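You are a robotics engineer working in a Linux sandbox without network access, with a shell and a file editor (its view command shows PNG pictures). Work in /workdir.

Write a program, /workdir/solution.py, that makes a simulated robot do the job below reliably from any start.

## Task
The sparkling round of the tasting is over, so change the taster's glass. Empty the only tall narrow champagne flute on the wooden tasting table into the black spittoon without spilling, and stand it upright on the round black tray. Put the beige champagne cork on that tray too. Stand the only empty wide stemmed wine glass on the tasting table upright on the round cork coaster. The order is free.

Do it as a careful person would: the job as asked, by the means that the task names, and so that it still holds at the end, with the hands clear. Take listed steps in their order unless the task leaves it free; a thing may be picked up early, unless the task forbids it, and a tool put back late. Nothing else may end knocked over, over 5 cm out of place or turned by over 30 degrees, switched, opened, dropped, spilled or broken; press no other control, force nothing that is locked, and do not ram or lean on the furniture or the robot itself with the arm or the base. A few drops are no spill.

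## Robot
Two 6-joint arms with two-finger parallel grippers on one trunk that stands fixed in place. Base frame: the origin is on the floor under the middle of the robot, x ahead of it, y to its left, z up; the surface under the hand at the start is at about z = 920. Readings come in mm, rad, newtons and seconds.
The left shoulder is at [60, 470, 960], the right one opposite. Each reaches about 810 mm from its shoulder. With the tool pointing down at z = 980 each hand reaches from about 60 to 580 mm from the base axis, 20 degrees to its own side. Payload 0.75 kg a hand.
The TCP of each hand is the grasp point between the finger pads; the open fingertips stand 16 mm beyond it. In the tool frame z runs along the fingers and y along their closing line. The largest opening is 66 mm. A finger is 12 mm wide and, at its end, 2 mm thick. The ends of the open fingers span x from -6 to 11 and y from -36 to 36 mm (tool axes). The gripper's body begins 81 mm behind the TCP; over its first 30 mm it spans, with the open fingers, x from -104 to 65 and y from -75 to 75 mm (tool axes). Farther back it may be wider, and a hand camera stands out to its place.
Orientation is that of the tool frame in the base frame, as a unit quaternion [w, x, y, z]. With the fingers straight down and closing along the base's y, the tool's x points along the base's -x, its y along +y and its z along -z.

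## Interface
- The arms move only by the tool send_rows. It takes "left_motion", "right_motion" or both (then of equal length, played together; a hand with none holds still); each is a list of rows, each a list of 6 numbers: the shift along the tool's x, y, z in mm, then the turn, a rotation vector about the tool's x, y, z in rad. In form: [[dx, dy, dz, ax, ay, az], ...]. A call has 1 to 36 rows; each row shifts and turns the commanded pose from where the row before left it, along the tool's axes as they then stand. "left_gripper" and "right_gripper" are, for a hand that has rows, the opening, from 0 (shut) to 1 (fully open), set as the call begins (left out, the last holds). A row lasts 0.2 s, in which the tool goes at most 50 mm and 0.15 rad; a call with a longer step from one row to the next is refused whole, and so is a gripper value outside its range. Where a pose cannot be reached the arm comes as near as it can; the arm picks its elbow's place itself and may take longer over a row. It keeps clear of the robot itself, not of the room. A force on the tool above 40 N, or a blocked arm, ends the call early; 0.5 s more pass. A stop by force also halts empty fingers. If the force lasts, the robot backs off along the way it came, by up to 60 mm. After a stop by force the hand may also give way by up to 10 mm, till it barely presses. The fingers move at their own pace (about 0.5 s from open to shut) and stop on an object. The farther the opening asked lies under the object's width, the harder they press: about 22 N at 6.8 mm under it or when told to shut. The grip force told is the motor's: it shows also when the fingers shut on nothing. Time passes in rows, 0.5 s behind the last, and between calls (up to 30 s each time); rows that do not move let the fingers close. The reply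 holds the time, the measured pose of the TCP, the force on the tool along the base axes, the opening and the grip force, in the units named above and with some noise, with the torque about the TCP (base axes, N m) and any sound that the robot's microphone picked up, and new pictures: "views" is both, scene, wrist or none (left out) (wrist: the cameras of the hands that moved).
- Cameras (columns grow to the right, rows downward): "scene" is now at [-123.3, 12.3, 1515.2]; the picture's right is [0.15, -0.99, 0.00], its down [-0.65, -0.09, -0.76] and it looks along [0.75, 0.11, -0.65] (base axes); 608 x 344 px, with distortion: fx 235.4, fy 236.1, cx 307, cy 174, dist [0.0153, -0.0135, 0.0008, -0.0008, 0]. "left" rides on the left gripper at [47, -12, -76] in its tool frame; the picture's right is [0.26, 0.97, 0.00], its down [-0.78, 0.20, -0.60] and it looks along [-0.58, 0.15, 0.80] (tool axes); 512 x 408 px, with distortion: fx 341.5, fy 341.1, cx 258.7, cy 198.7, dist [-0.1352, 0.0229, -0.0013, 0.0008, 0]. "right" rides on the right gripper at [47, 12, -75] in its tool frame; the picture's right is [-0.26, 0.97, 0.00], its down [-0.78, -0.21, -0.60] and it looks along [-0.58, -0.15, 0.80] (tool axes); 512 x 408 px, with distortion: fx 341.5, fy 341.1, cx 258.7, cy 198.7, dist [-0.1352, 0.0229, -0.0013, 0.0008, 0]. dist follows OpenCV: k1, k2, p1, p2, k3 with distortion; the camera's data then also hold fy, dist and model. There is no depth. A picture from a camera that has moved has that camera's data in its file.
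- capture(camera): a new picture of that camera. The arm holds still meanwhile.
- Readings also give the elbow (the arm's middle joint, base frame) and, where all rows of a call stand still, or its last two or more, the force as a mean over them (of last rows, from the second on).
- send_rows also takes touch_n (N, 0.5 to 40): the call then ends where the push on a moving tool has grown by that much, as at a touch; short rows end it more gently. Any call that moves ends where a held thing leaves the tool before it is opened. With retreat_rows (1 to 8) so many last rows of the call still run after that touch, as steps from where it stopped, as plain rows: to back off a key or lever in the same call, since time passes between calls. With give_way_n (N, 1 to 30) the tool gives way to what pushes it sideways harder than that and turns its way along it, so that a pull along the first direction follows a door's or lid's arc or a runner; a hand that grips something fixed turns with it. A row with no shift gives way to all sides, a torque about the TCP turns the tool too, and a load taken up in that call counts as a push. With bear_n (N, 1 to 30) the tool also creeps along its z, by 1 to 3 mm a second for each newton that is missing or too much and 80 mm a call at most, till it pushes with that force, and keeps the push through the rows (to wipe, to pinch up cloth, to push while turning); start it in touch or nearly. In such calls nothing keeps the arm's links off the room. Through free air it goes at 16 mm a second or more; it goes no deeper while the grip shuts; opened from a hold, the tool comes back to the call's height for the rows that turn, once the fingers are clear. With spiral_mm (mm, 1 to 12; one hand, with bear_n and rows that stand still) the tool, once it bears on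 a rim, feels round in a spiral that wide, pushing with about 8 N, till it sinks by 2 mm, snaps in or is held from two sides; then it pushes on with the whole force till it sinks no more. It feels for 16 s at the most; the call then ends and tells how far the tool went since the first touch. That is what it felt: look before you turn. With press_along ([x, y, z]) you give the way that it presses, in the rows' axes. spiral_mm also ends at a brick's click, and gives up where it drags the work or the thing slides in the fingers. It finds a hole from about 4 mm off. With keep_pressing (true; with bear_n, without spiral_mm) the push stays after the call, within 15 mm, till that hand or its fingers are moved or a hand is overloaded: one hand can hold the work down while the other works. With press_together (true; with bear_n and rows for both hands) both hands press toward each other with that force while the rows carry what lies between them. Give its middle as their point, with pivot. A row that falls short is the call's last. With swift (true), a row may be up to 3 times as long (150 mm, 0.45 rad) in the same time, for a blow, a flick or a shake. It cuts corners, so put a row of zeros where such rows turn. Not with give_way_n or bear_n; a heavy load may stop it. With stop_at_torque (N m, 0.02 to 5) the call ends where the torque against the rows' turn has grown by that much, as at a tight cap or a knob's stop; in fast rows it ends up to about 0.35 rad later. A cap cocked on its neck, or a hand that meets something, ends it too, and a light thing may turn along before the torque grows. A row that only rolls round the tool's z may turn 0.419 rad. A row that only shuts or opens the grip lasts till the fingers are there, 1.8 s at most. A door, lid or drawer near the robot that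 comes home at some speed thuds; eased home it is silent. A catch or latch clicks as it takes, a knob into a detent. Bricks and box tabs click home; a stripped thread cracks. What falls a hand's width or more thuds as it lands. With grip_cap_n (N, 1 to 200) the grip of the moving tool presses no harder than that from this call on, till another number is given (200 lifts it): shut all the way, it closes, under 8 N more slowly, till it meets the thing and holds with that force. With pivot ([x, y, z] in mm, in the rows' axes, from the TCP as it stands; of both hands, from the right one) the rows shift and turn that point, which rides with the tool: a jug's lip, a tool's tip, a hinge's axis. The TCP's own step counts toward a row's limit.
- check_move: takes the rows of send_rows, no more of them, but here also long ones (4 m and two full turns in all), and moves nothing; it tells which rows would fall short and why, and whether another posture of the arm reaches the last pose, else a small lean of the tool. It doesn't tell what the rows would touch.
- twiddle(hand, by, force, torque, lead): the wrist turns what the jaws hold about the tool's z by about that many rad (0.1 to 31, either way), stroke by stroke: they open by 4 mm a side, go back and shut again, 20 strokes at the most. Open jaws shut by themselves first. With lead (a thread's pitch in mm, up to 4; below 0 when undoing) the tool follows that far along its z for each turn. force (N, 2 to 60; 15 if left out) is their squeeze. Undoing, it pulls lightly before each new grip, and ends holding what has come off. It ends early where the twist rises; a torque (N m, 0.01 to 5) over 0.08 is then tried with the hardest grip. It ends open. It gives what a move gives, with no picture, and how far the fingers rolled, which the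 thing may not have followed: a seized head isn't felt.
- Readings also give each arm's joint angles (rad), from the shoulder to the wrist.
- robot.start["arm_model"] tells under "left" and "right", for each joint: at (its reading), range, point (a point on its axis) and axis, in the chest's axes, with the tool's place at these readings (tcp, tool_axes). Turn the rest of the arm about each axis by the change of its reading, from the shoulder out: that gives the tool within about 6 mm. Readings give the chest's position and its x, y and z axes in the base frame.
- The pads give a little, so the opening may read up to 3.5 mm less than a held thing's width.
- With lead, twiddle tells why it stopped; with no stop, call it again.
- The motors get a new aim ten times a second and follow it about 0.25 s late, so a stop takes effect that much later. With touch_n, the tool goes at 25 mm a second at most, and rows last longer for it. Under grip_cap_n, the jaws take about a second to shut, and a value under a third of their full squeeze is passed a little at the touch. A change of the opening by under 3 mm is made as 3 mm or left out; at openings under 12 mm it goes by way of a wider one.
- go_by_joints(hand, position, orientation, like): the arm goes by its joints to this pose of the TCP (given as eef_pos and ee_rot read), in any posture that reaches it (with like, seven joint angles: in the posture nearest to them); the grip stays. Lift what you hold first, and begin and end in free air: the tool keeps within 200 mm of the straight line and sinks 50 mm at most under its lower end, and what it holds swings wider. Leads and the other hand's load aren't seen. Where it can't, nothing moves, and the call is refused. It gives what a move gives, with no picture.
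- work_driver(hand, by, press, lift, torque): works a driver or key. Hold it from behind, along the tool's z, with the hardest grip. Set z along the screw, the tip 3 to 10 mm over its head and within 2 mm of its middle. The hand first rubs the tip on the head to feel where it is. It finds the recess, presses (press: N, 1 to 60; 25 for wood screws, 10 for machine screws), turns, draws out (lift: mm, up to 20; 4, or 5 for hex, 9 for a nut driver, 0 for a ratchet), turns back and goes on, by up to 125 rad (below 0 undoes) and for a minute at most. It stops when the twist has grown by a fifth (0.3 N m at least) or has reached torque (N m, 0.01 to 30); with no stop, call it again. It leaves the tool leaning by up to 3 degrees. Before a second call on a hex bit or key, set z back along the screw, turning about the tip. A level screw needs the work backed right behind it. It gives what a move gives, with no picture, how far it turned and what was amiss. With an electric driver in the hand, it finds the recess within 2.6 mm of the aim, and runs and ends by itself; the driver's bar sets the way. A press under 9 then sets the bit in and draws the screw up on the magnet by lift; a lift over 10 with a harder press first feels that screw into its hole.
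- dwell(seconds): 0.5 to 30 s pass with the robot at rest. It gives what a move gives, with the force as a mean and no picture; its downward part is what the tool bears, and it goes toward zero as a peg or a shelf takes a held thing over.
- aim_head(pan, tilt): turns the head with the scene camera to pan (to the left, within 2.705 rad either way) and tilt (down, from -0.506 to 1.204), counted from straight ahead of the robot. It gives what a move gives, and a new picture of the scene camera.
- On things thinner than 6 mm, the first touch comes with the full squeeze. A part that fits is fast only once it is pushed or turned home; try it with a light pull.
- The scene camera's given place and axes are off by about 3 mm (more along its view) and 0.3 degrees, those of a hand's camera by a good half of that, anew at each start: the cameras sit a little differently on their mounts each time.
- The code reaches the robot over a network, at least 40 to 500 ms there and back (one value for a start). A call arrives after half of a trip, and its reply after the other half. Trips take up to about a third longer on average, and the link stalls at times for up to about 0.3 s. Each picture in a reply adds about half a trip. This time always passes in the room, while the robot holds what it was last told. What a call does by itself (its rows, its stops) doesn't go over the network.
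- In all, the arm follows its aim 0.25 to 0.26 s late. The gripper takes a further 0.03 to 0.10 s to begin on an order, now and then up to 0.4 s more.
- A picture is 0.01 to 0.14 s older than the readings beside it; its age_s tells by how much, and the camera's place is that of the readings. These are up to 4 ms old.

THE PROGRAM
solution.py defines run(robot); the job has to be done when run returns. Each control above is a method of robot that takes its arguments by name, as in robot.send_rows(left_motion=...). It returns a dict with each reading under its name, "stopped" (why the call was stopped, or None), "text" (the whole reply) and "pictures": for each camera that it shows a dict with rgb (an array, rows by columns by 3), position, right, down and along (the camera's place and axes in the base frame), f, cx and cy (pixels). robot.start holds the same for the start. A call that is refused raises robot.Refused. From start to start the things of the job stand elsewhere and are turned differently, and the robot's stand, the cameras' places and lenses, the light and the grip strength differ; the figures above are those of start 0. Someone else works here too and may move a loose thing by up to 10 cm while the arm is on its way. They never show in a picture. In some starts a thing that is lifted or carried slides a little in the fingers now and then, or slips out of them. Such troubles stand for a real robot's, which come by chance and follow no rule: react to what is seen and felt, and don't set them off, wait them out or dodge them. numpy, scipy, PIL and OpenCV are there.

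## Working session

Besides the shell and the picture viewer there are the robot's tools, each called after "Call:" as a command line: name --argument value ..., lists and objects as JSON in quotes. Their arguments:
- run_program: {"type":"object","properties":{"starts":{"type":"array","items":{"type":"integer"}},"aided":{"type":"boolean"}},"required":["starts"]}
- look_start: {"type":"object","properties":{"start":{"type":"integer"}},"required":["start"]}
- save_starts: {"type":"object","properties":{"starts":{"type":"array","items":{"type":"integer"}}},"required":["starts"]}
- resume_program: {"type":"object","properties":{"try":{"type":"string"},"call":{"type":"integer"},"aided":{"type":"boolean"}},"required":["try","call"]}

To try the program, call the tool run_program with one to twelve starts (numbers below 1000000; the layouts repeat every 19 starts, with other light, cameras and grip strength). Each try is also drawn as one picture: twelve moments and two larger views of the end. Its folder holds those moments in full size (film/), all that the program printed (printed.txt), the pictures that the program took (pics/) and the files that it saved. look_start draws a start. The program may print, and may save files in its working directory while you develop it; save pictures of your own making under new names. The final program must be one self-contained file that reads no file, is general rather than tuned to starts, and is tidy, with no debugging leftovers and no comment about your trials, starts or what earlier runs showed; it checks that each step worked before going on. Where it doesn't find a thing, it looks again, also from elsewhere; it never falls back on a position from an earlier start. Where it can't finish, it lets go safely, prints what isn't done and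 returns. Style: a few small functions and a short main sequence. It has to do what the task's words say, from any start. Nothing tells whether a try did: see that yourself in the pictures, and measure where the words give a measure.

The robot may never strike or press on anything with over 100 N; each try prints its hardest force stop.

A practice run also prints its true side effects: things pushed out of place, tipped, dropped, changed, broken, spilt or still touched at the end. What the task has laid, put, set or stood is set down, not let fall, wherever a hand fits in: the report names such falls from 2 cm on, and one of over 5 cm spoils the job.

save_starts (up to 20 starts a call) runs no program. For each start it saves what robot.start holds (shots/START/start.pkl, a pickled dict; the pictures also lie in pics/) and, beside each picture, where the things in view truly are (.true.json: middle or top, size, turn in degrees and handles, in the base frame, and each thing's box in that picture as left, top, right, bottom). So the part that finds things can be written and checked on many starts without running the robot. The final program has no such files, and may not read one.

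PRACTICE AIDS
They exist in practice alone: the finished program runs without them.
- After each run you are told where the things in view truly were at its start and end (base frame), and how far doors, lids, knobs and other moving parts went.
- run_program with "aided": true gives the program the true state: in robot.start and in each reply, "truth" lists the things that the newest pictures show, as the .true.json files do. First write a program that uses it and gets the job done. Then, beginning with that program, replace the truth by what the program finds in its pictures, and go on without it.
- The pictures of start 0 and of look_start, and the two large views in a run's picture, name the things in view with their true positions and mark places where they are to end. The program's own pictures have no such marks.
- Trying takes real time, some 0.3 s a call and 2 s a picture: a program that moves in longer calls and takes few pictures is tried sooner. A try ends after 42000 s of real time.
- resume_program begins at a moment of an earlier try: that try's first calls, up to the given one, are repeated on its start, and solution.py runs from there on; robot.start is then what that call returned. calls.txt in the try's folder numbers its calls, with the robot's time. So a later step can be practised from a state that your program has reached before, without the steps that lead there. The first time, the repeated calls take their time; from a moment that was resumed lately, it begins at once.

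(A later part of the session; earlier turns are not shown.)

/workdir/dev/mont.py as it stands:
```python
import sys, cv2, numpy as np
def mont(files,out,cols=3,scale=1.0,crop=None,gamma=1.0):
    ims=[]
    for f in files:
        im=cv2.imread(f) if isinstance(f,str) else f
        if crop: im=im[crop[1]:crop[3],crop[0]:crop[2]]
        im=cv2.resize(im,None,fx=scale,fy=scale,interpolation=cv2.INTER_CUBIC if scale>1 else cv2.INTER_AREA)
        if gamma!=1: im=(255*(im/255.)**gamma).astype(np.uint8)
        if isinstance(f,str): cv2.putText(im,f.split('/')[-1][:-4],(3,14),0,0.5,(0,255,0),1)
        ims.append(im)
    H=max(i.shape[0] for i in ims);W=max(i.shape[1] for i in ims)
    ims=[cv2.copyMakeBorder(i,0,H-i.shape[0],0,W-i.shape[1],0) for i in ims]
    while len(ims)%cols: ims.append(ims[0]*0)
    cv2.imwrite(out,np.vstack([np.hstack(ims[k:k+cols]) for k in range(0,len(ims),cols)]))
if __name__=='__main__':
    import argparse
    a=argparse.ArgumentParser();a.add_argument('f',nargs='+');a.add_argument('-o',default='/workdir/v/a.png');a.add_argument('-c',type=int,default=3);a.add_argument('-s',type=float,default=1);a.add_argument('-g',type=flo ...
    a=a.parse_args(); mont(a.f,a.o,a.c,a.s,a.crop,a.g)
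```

Call:
run_program --starts '[241,245,246,250,255,259]'

```text
start 241: the program ran to its end; ended at 714 s after 256 calls; force stops 0; side effects: none; picture: runs/036_start241/film.png
truly, at the start (base frame, mm): champagne flute middle [321.0, -26.0, 1028.0], turned 11.0 degrees; spittoon middle [534.0, 53.0, 1003.0], turned 139.0 degrees; round tray middle [473.0, -241.0, 932.0], turned -90.0 degrees; champagne cork middle [288.0, -176.0, 944.0], turned 151.0 degrees; white wine glass middle [382.0, 249.0, 1026.0], turned 145.0 degrees; coaster middle [320.0, 97.0, 923.0], turned -162.0 degrees; jar lid middle [564.0, 514.0, 981.0], turned -101.0 degrees; jar lid middle [566.0, 436.0, 981.0], turned -92.0 degrees; jar lid middle [564.0, 358.0, 981.0], turned -94.0 degrees; aroma jar middle [564.0, 514.0, 952.0], turned -101.0 degrees; aroma jar middle [566.0, 436.0, 952.0], turned -92.0 degrees; dark chocolate middle [559.0, -510.0, 933.0], turned -157.0 degrees; dark chocolate middle [571.0, -480.0, 933.0], turned 109.0 degrees; aroma jar middle [564.0, 358.0, 952.0], turned -94.0 degrees; small dish middle [580.0, -501.0, 930.0], turned -90.0 degrees; jar lid middle [560.0, 280.0, 981.0], turned -87.0 degrees
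truly, at the end (base frame, mm): champagne flute middle [402.0, -274.0, 1033.0], turned -2.0 degrees; spittoon middle [534.0, 53.0, 1003.0], turned 140.0 degrees; round tray middle [473.0, -241.0, 932.0], turned -90.0 degrees; champagne cork middle [507.0, -240.0, 948.0], turned 147.0 degrees; white wine glass middle [329.0, 97.0, 1032.0], turned 123.0 degrees; coaster middle [320.0, 96.0, 923.0], turned -162.0 degrees; jar lid middle [564.0, 514.0, 981.0], turned -101.0 degrees; jar lid middle [566.0, 436.0, 981.0], turned -92.0 degrees; jar lid middle [564.0, 358.0, 981.0], turned -94.0 degrees; aroma jar middle [564.0, 514.0, 952.0], turned -101.0 degrees; aroma jar middle [566.0, 436.0, 952.0], turned -92.0 degrees; dark chocolate middle [559.0, -510.0, 933.0], turned -157.0 degrees; dark chocolate middle [571.0, -480.0, 933.0], turned 109.0 degrees; jar lid middle [560.0, 280.0, 981.0], turned -87.0 degrees; aroma jar middle [564.0, 358.0, 952.0], turned -94.0 degrees; small dish middle [580.0, -501.0, 930.0], turned -90.0 degrees
truly, parts that move: right table drawer slides from 0 (shut) to 340 (open) mm: 0 at the start, 0 to 0 on the way, 0 at the end; left table drawer slides from 0 (shut) to 340 (open) mm: 0 at the start, 0 to 0 on the way, 0 at the end
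Not done: nothing - not found: nothing

start 245: the program ran to its end; ended at 753 s after 260 calls; force stops 0; side effects: none; picture: runs/036_start245/film.png
truly, at the start (base frame, mm): champagne flute middle [389.0, 155.0, 1028.0], turned -158.0 degrees; spittoon middle [584.0, 261.0, 1003.0], turned 4.0 degrees; round tray middle [469.0, -65.0, 932.0], turned -95.0 degrees; champagne cork middle [282.0, 150.0, 944.0], turned -52.0 degrees; white wine glass middle [419.0, 312.0, 1026.0], turned 161.0 degrees; coaster middle [285.0, 290.0, 923.0], turned -162.0 degrees; jar lid middle [519.0, 461.0, 981.0], turned -87.0 degrees; jar lid middle [523.0, 539.0, 981.0], turned -94.0 degrees; jar lid middle [521.0, 383.0, 981.0], turned -96.0 degrees; aroma jar middle [519.0, 461.0, 952.0], turned -87.0 degrees; aroma jar middle [523.0, 539.0, 952.0], turned -94.0 degrees; aroma jar middle [521.0, 383.0, 952.0], turned -96.0 degrees; jar lid middle [525.0, 617.0, 981.0], turned -92.0 degrees; aroma jar middle [525.0, 617.0, 952.0], turned -92.0 degrees; dark chocolate middle [518.0, -329.0, 933.0], turned -157.0 degrees; dark chocolate middle [548.0, -341.0, 933.0], turned -66.0 degrees
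truly, at the end (base frame, mm): champagne flute middle [441.0, -59.0, 1032.0], turned -170.0 degrees; spittoon middle [584.0, 261.0, 1003.0], turned 4.0 degrees; round tray middle [469.0, -65.0, 932.0], turned -95.0 degrees; champagne cork middle [467.0, -129.0, 948.0], turned -25.0 degrees; white wine glass middle [290.0, 291.0, 1032.0], turned 121.0 degrees; coaster middle [286.0, 289.0, 923.0], turned -162.0 degrees; jar lid middle [519.0, 461.0, 981.0], turned -87.0 degrees; jar lid middle [523.0, 539.0, 981.0], turned -94.0 degrees; jar lid middle [521.0, 383.0, 981.0], turned -96.0 degrees; aroma jar middle [519.0, 461.0, 952.0], turned -87.0 degrees; jar lid middle [525.0, 617.0, 981.0], turned -92.0 degrees; aroma jar middle [523.0, 539.0, 952.0], turned -94.0 degrees; aroma jar middle [521.0, 383.0, 952.0], turned -96.0 degrees; aroma jar middle [525.0, 617.0, 952.0], turned -92.0 degrees; jar lid middle [523.0, 695.0, 981.0], turned -101.0 degrees; dark chocolate middle [518.0, -329.0, 933.0], turned -157.0 degrees
truly, parts that move: right table drawer slides from 0 (shut) to 340 (open) mm: 0 at the start, 0 to 0 on the way, 0 at the end; left table drawer slides from 0 (shut) to 340 (open) mm: 0 at the start, 0 to 0 on the way, 0 at the end
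Not done: nothing - not found: nothing

start 246: the program ran to its end; ended at 699 s after 249 calls; force stops 0; side effects: none; picture: runs/036_start246/film.png
truly, at the start (base frame, mm): champagne flute middle [440.0, -124.0, 1028.0], turned 154.0 degrees; spittoon middle [622.0, -128.0, 1003.0], turned -73.0 degrees; round tray middle [526.0, -392.0, 932.0], turned 179.0 degrees; champagne cork middle [270.0, -129.0, 944.0], turned 79.0 degrees; white wine glass middle [429.0, 106.0, 1026.0], turned -40.0 degrees; coaster middle [289.0, 21.0, 923.0], turned -162.0 degrees; jar lid middle [564.0, 387.0, 981.0], turned -101.0 degrees; aroma jar middle [564.0, 387.0, 952.0], turned -101.0 degrees; jar lid middle [566.0, 309.0, 981.0], turned -92.0 degrees; aroma jar middle [566.0, 309.0, 952.0], turned -92.0 degrees; dark chocolate middle [571.0, -607.0, 933.0], turned 109.0 degrees; dark chocolate middle [559.0, -637.0, 933.0], turned -157.0 degrees; small dish middle [580.0, -628.0, 930.0], turned -90.0 degrees; jar lid middle [564.0, 231.0, 981.0], turned -94.0 degrees; right table drawer middle [464.0, -528.0, 799.0], slid to 0.0 (shut 0.0, open 340.0); dark chocolate middle [601.0, -619.0, 933.0], turned 23.0 degrees
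truly, at the end (base frame, mm): champagne flute middle [537.0, -354.0, 1032.0], turned 147.0 degrees; spittoon middle [622.0, -128.0, 1003.0], turned -73.0 degrees; round tray middle [526.0, -392.0, 932.0], turned 179.0 degrees; champagne cork middle [456.0, -429.0, 948.0], turned 18.0 degrees; white wine glass middle [289.0, 21.0, 1032.0], turned -53.0 degrees; coaster middle [289.0, 21.0, 923.0], turned -163.0 degrees; jar lid middle [564.0, 387.0, 981.0], turned -101.0 degrees; jar lid middle [566.0, 309.0, 981.0], turned -92.0 degrees; aroma jar middle [564.0, 387.0, 952.0], turned -101.0 degrees; aroma jar middle [566.0, 309.0, 952.0], turned -92.0 degrees; dark chocolate middle [571.0, -607.0, 933.0], turned 109.0 degrees; jar lid middle [564.0, 231.0, 981.0], turned -94.0 degrees; dark chocolate middle [559.0, -637.0, 933.0], turned -157.0 degrees; small dish middle [580.0, -628.0, 930.0], turned -90.0 degrees; dark chocolate middle [601.0, -619.0, 933.0], turned 23.0 degrees; dark chocolate middle [589.0, -649.0, 933.0], turned -66.0 degrees
truly, parts that move: right table drawer slides from 0 (shut) to 340 (open) mm: 0 at the start, 0 to 0 on the way, 0 at the end; left table drawer slides from 0 (shut) to 340 (open) mm: 0 at the start, 0 to 0 on the way, 0 at the end
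Not done: nothing - not found: nothing

start 250: the program ran to its end; ended at 776 s after 266 calls; force stops 0; side effects: none; picture: runs/036_start250/film.png
truly, at the start (base frame, mm): champagne flute middle [337.0, 57.0, 1028.0], turned -59.0 degrees; spittoon middle [505.0, 25.0, 1003.0], turned 87.0 degrees; round tray middle [496.0, -255.0, 932.0], turned 91.0 degrees; champagne cork middle [361.0, -44.0, 944.0], turned -69.0 degrees; white wine glass middle [425.0, 258.0, 1026.0], turned -173.0 degrees; coaster middle [290.0, 190.0, 923.0], turned 61.0 degrees; jar lid middle [564.0, 498.0, 981.0], turned -101.0 degrees; jar lid middle [566.0, 420.0, 981.0], turned -92.0 degrees; aroma jar middle [564.0, 498.0, 952.0], turned -101.0 degrees; jar lid middle [564.0, 342.0, 981.0], turned -94.0 degrees; aroma jar middle [566.0, 420.0, 952.0], turned -92.0 degrees; dark chocolate middle [559.0, -526.0, 933.0], turned -157.0 degrees; dark chocolate middle [571.0, -496.0, 933.0], turned 109.0 degrees; aroma jar middle [564.0, 342.0, 952.0], turned -94.0 degrees; small dish middle [580.0, -517.0, 930.0], turned -90.0 degrees; dark chocolate middle [589.0, -538.0, 933.0], turned -66.0 degrees
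truly, at the end (base frame, mm): champagne flute middle [455.0, -321.0, 1032.0], turned -64.0 degrees; spittoon middle [505.0, 25.0, 1003.0], turned 87.0 degrees; round tray middle [496.0, -255.0, 932.0], turned 91.0 degrees; champagne cork middle [513.0, -223.0, 948.0], turned -102.0 degrees; white wine glass middle [297.0, 193.0, 1032.0], turned 169.0 degrees; coaster middle [291.0, 189.0, 923.0], turned 61.0 degrees; jar lid middle [564.0, 498.0, 981.0], turned -101.0 degrees; jar lid middle [566.0, 420.0, 981.0], turned -92.0 degrees; jar lid middle [564.0, 342.0, 981.0], turned -94.0 degrees; aroma jar middle [564.0, 498.0, 952.0], turned -101.0 degrees; aroma jar middle [566.0, 420.0, 952.0], turned -92.0 degrees; dark chocolate middle [559.0, -526.0, 933.0], turned -157.0 degrees; dark chocolate middle [571.0, -496.0, 933.0], turned 109.0 degrees; aroma jar middle [564.0, 342.0, 952.0], turned -94.0 degrees; jar lid middle [560.0, 264.0, 981.0], turned -87.0 degrees; small dish middle [580.0, -517.0, 930.0], turned -90.0 degrees
truly, parts that move: right table drawer slides from 0 (shut) to 340 (open) mm: 0 at the start, 0 to 0 on the way, 0 at the end; left table drawer slides from 0 (shut) to 340 (open) mm: 0 at the start, 0 to 0 on the way, 0 at the end
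Not done: nothing - not found: nothing

start 255: the program ran to its end; ended at 748 s after 262 calls; force stops 0; side effects: none; picture: runs/036_start255/film.png
truly, at the start (base frame, mm): champagne flute middle [286.0, 46.0, 1028.0], turned 171.0 degrees; spittoon middle [561.0, 76.0, 1003.0], turned 79.0 degrees; round tray middle [505.0, -191.0, 932.0], turned 93.0 degrees; champagne cork middle [260.0, -105.0, 944.0], turned 5.0 degrees; white wine glass middle [408.0, 395.0, 1026.0], turned 58.0 degrees; coaster middle [397.0, 162.0, 923.0], turned -164.0 degrees; jar lid middle [564.0, 431.0, 981.0], turned -94.0 degrees; jar lid middle [566.0, 509.0, 981.0], turned -92.0 degrees; jar lid middle [560.0, 353.0, 981.0], turned -87.0 degrees; jar lid middle [564.0, 587.0, 981.0], turned -101.0 degrees; aroma jar middle [564.0, 431.0, 952.0], turned -94.0 degrees; aroma jar middle [566.0, 509.0, 952.0], turned -92.0 degrees; dark chocolate middle [559.0, -437.0, 933.0], turned -157.0 degrees; aroma jar middle [560.0, 353.0, 952.0], turned -87.0 degrees; dark chocolate middle [571.0, -407.0, 933.0], turned 109.0 degrees; aroma jar middle [564.0, 587.0, 952.0], turned -101.0 degrees
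truly, at the end (base frame, mm): champagne flute middle [488.0, -224.0, 1032.0], turned 124.0 degrees; spittoon middle [561.0, 76.0, 1003.0], turned 79.0 degrees; round tray middle [505.0, -191.0, 932.0], turned 93.0 degrees; champagne cork middle [445.0, -151.0, 948.0], turned -64.0 degrees; white wine glass middle [401.0, 158.0, 1032.0], turned 22.0 degrees; coaster middle [397.0, 162.0, 923.0], turned -164.0 degrees; jar lid middle [564.0, 431.0, 981.0], turned -94.0 degrees; jar lid middle [566.0, 509.0, 981.0], turned -92.0 degrees; jar lid middle [560.0, 353.0, 981.0], turned -87.0 degrees; jar lid middle [564.0, 587.0, 981.0], turned -101.0 degrees; aroma jar middle [564.0, 431.0, 952.0], turned -94.0 degrees; aroma jar middle [566.0, 509.0, 952.0], turned -92.0 degrees; dark chocolate middle [559.0, -437.0, 933.0], turned -157.0 degrees; dark chocolate middle [571.0, -407.0, 933.0], turned 109.0 degrees; aroma jar middle [560.0, 353.0, 952.0], turned -87.0 degrees; aroma jar middle [564.0, 587.0, 952.0], turned -101.0 degrees
truly, parts that move: right table drawer slides from 0 (shut) to 340 (open) mm: 0 at the start, 0 to 0 on the way, 0 at the end; left table drawer slides from 0 (shut) to 340 (open) mm: 0 at the start, 0 to 0 on the way, 0 at the end
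Not done: nothing - not found: nothing

start 259: the program ran to its end; ended at 692 s after 257 calls; force stops 0; side effects: none; picture: runs/036_start259/film.png
truly, at the start (base frame, mm): champagne flute middle [430.0, 105.0, 1028.0], turned 59.0 degrees; spittoon middle [598.0, 156.0, 1003.0], turned 85.0 degrees; round tray middle [496.0, -116.0, 932.0], turned 176.0 degrees; champagne cork middle [282.0, 56.0, 944.0], turned 122.0 degrees; white wine glass middle [412.0, 386.0, 1026.0], turned 132.0 degrees; coaster middle [309.0, 214.0, 923.0], turned 171.0 degrees; jar lid middle [564.0, 485.0, 981.0], turned -94.0 degrees; jar lid middle [560.0, 407.0, 981.0], turned -87.0 degrees; jar lid middle [566.0, 563.0, 981.0], turned -92.0 degrees; aroma jar middle [564.0, 485.0, 952.0], turned -94.0 degrees; aroma jar middle [560.0, 407.0, 952.0], turned -87.0 degrees; jar lid middle [562.0, 329.0, 981.0], turned -96.0 degrees; aroma jar middle [566.0, 563.0, 952.0], turned -92.0 degrees; dark chocolate middle [559.0, -383.0, 933.0], turned -157.0 degrees; jar lid middle [564.0, 641.0, 981.0], turned -101.0 degrees; aroma jar middle [562.0, 329.0, 952.0], turned -96.0 degrees
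truly, at the end (base frame, mm): champagne flute middle [467.0, -42.0, 1032.0], turned 59.0 degrees; spittoon middle [598.0, 156.0, 1003.0], turned 85.0 degrees; round tray middle [496.0, -116.0, 932.0], turned 176.0 degrees; champagne cork middle [497.0, -115.0, 948.0], turned 95.0 degrees; white wine glass middle [315.0, 217.0, 1032.0], turned 97.0 degrees; coaster middle [310.0, 213.0, 923.0], turned 171.0 degrees; jar lid middle [564.0, 485.0, 981.0], turned -94.0 degrees; jar lid middle [560.0, 407.0, 981.0], turned -87.0 degrees; jar lid middle [566.0, 563.0, 981.0], turned -92.0 degrees; jar lid middle [562.0, 329.0, 981.0], turned -96.0 degrees; aroma jar middle [564.0, 485.0, 952.0], turned -94.0 degrees; aroma jar middle [560.0, 407.0, 952.0], turned -87.0 degrees; jar lid middle [564.0, 641.0, 981.0], turned -101.0 degrees; aroma jar middle [566.0, 563.0, 952.0], turned -92.0 degrees; dark chocolate middle [559.0, -383.0, 933.0], turned -157.0 degrees; aroma jar middle [562.0, 329.0, 952.0], turned -96.0 degrees
truly, parts that move: right table drawer slides from 0 (shut) to 340 (open) mm: 0 at the start, 0 to 0 on the way, 0 at the end; left table drawer slides from 0 (shut) to 340 (open) mm: 0 at the start, 0 to 0 on the way, 0 at the end
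Not done: nothing - not found: nothing
```

```bash
cd /workdir; cmp solution.py dev/solution_035.py && echo same; cat > dev/emptied2.py <<'E'
import sys,glob,os; sys.path.insert(0,'/workdir/dev')
from mont import mont
import cv2
ims=[]
for run in [r for p in sys.argv[1:] for r in sorted(glob.glob(f'/workdir/runs/{p}*'))]:
    P=sorted(glob.glob(run+'/pics/*.png')); sc=['scene' in p for p in P]; n=[int(os.path.basename(p)[:3]) for p in P]
    k=[i for i in range(3,len(P)-3) if sc[i] and sc[i+3] and not sc[i+1] and not sc[i+2] and P[i+1].split('_')[-1]!=P[i+2].split('_')[-1] and n[i+1]-n[i]>10]
    for f in ([P[k[0]-2],P[k[0]+1]] if k else [P[-1]]*2):
        im=cv2.imread(f); cv2.putText(im,os.path.basename(run)[4:]+' '+os.path.basename(f)[:-4],(5,30),0,0.9,(0,255,0),2); ims.append(im)
mont(ims,'/workdir/v/a.png',6,0.5,gamma=0.8)
E
python3 dev/emptied2.py 035 036
```

```text
same
```

View /workdir/v/a.png

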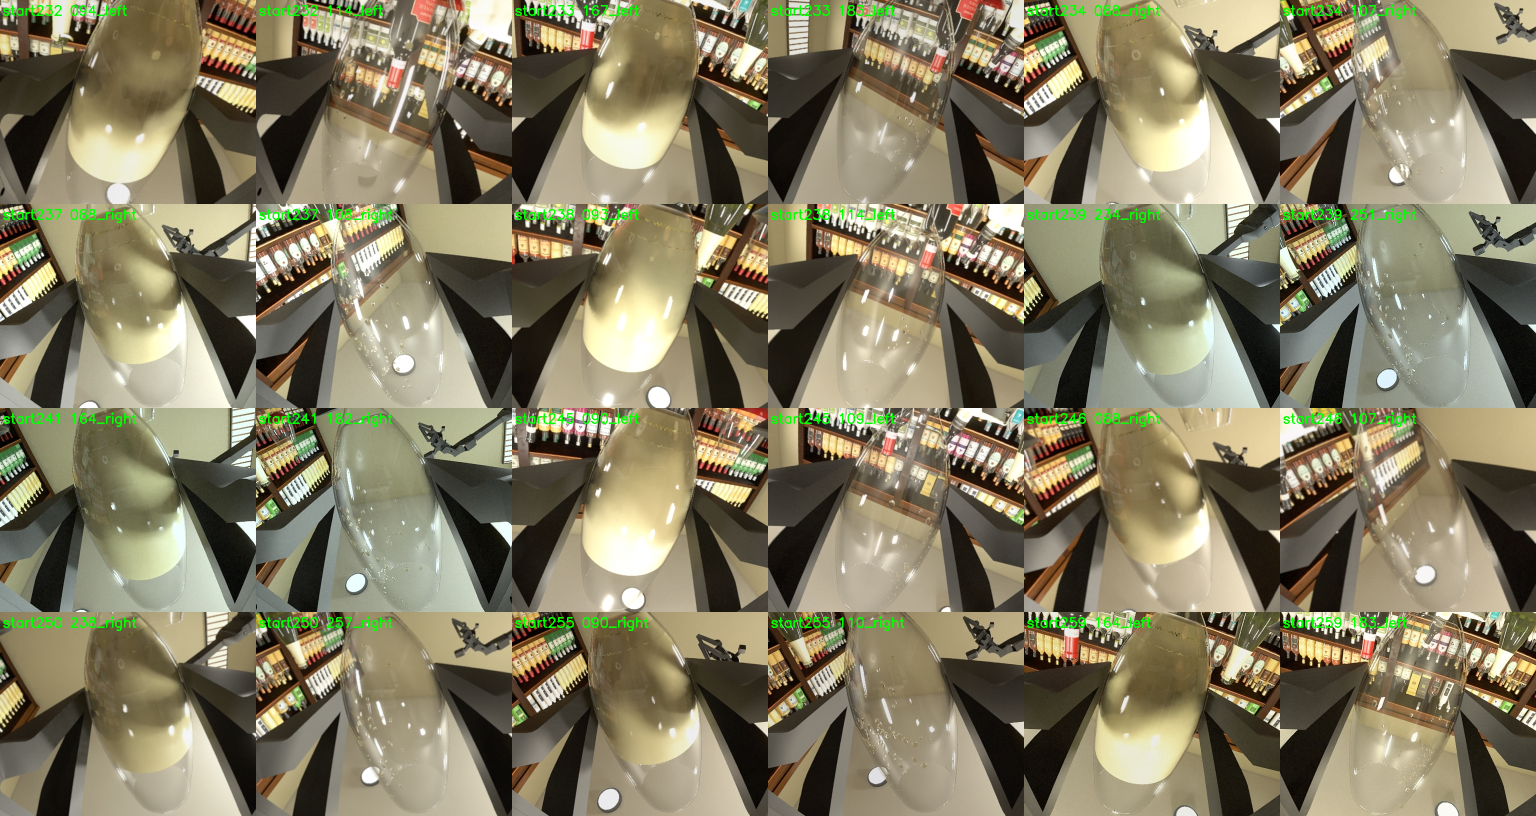

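```bash
cd /workdir; cmp solution.py dev/solution_035.py && echo "tested file"; grep -n "^import\|^from\|print(\|open(\|#" solution.py | grep -v -- "-----" | cut -c1-150; awk 'length>120' solution.py | wc -l; tail -22 solution.py
```

```text
tested file
3:from collections import Counter, namedtuple
4:from contextlib import suppress
5:from dataclasses import dataclass
6:from functools import cached_property
7:from itertools import islice, product
9:import cv2
10:import numpy as np
11:from scipy.spatial.transform import Rotation
17:# Outlines of the things, all of them round: (height above the foot, radius).
34:# How each thing is taken (grip height, tool pitches, sign of the wrist's bend) and where it goes.
511:# Postures (degrees, for the left arm) in which the hand's camera sees the room ahead or the table.
685:# What a thing shows: heights of its side outline and of its round edges, points (height, radius)
686:# of its body, and the bounds of the body's brightness, warmth and greenness against the table.
711:HELD_CORRECTION = (4, 0, 3, 3, 0)  # up close the flute looks a little nearer, higher and leans away
805:    scores[places[:, 2] == TABLE + FLOOR["coaster"]] -= 0.1  # the bare coaster's edge resembles a foot
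1003:            still_there(arms, way, world, "spittoon")  # from nearer by, the flute may hide it
1017:        print("Trouble:", trouble)
1044:        print("Giving up:", trouble)
1048:    print("Not done:", unfinished(arms, world) or "nothing", "- not found:", unseen(world) or "nothing")
0
        or min(apart(places[name], places[job.target]) for places in accounts) > room[job.target])]


def run(robot):
    arms, world, tries = [Arm(robot, name) for name in ("left", "right")], {}, Counter()
    try:
        for arm in arms:
            calibrate(arm, views_from(arm, FACING_ROOM))
        while True:
            world = survey(arms, world)
            _, way = plan_next(arms, world, [name for name in unfinished(arms, world) if tries[name] < 4])
            if way is None:
                break
            tries[way.name] += 1
            world.update(way.arm.sights)
            attempt(arms, way, world)
    except (Trouble, robot.Refused) as trouble:
        print("Giving up:", trouble)
        for arm in arms:
            with suppress(Trouble):
                arm.grip(1)
    print("Not done:", unfinished(arms, world) or "nothing", "- not found:", unseen(world) or "nothing")
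```

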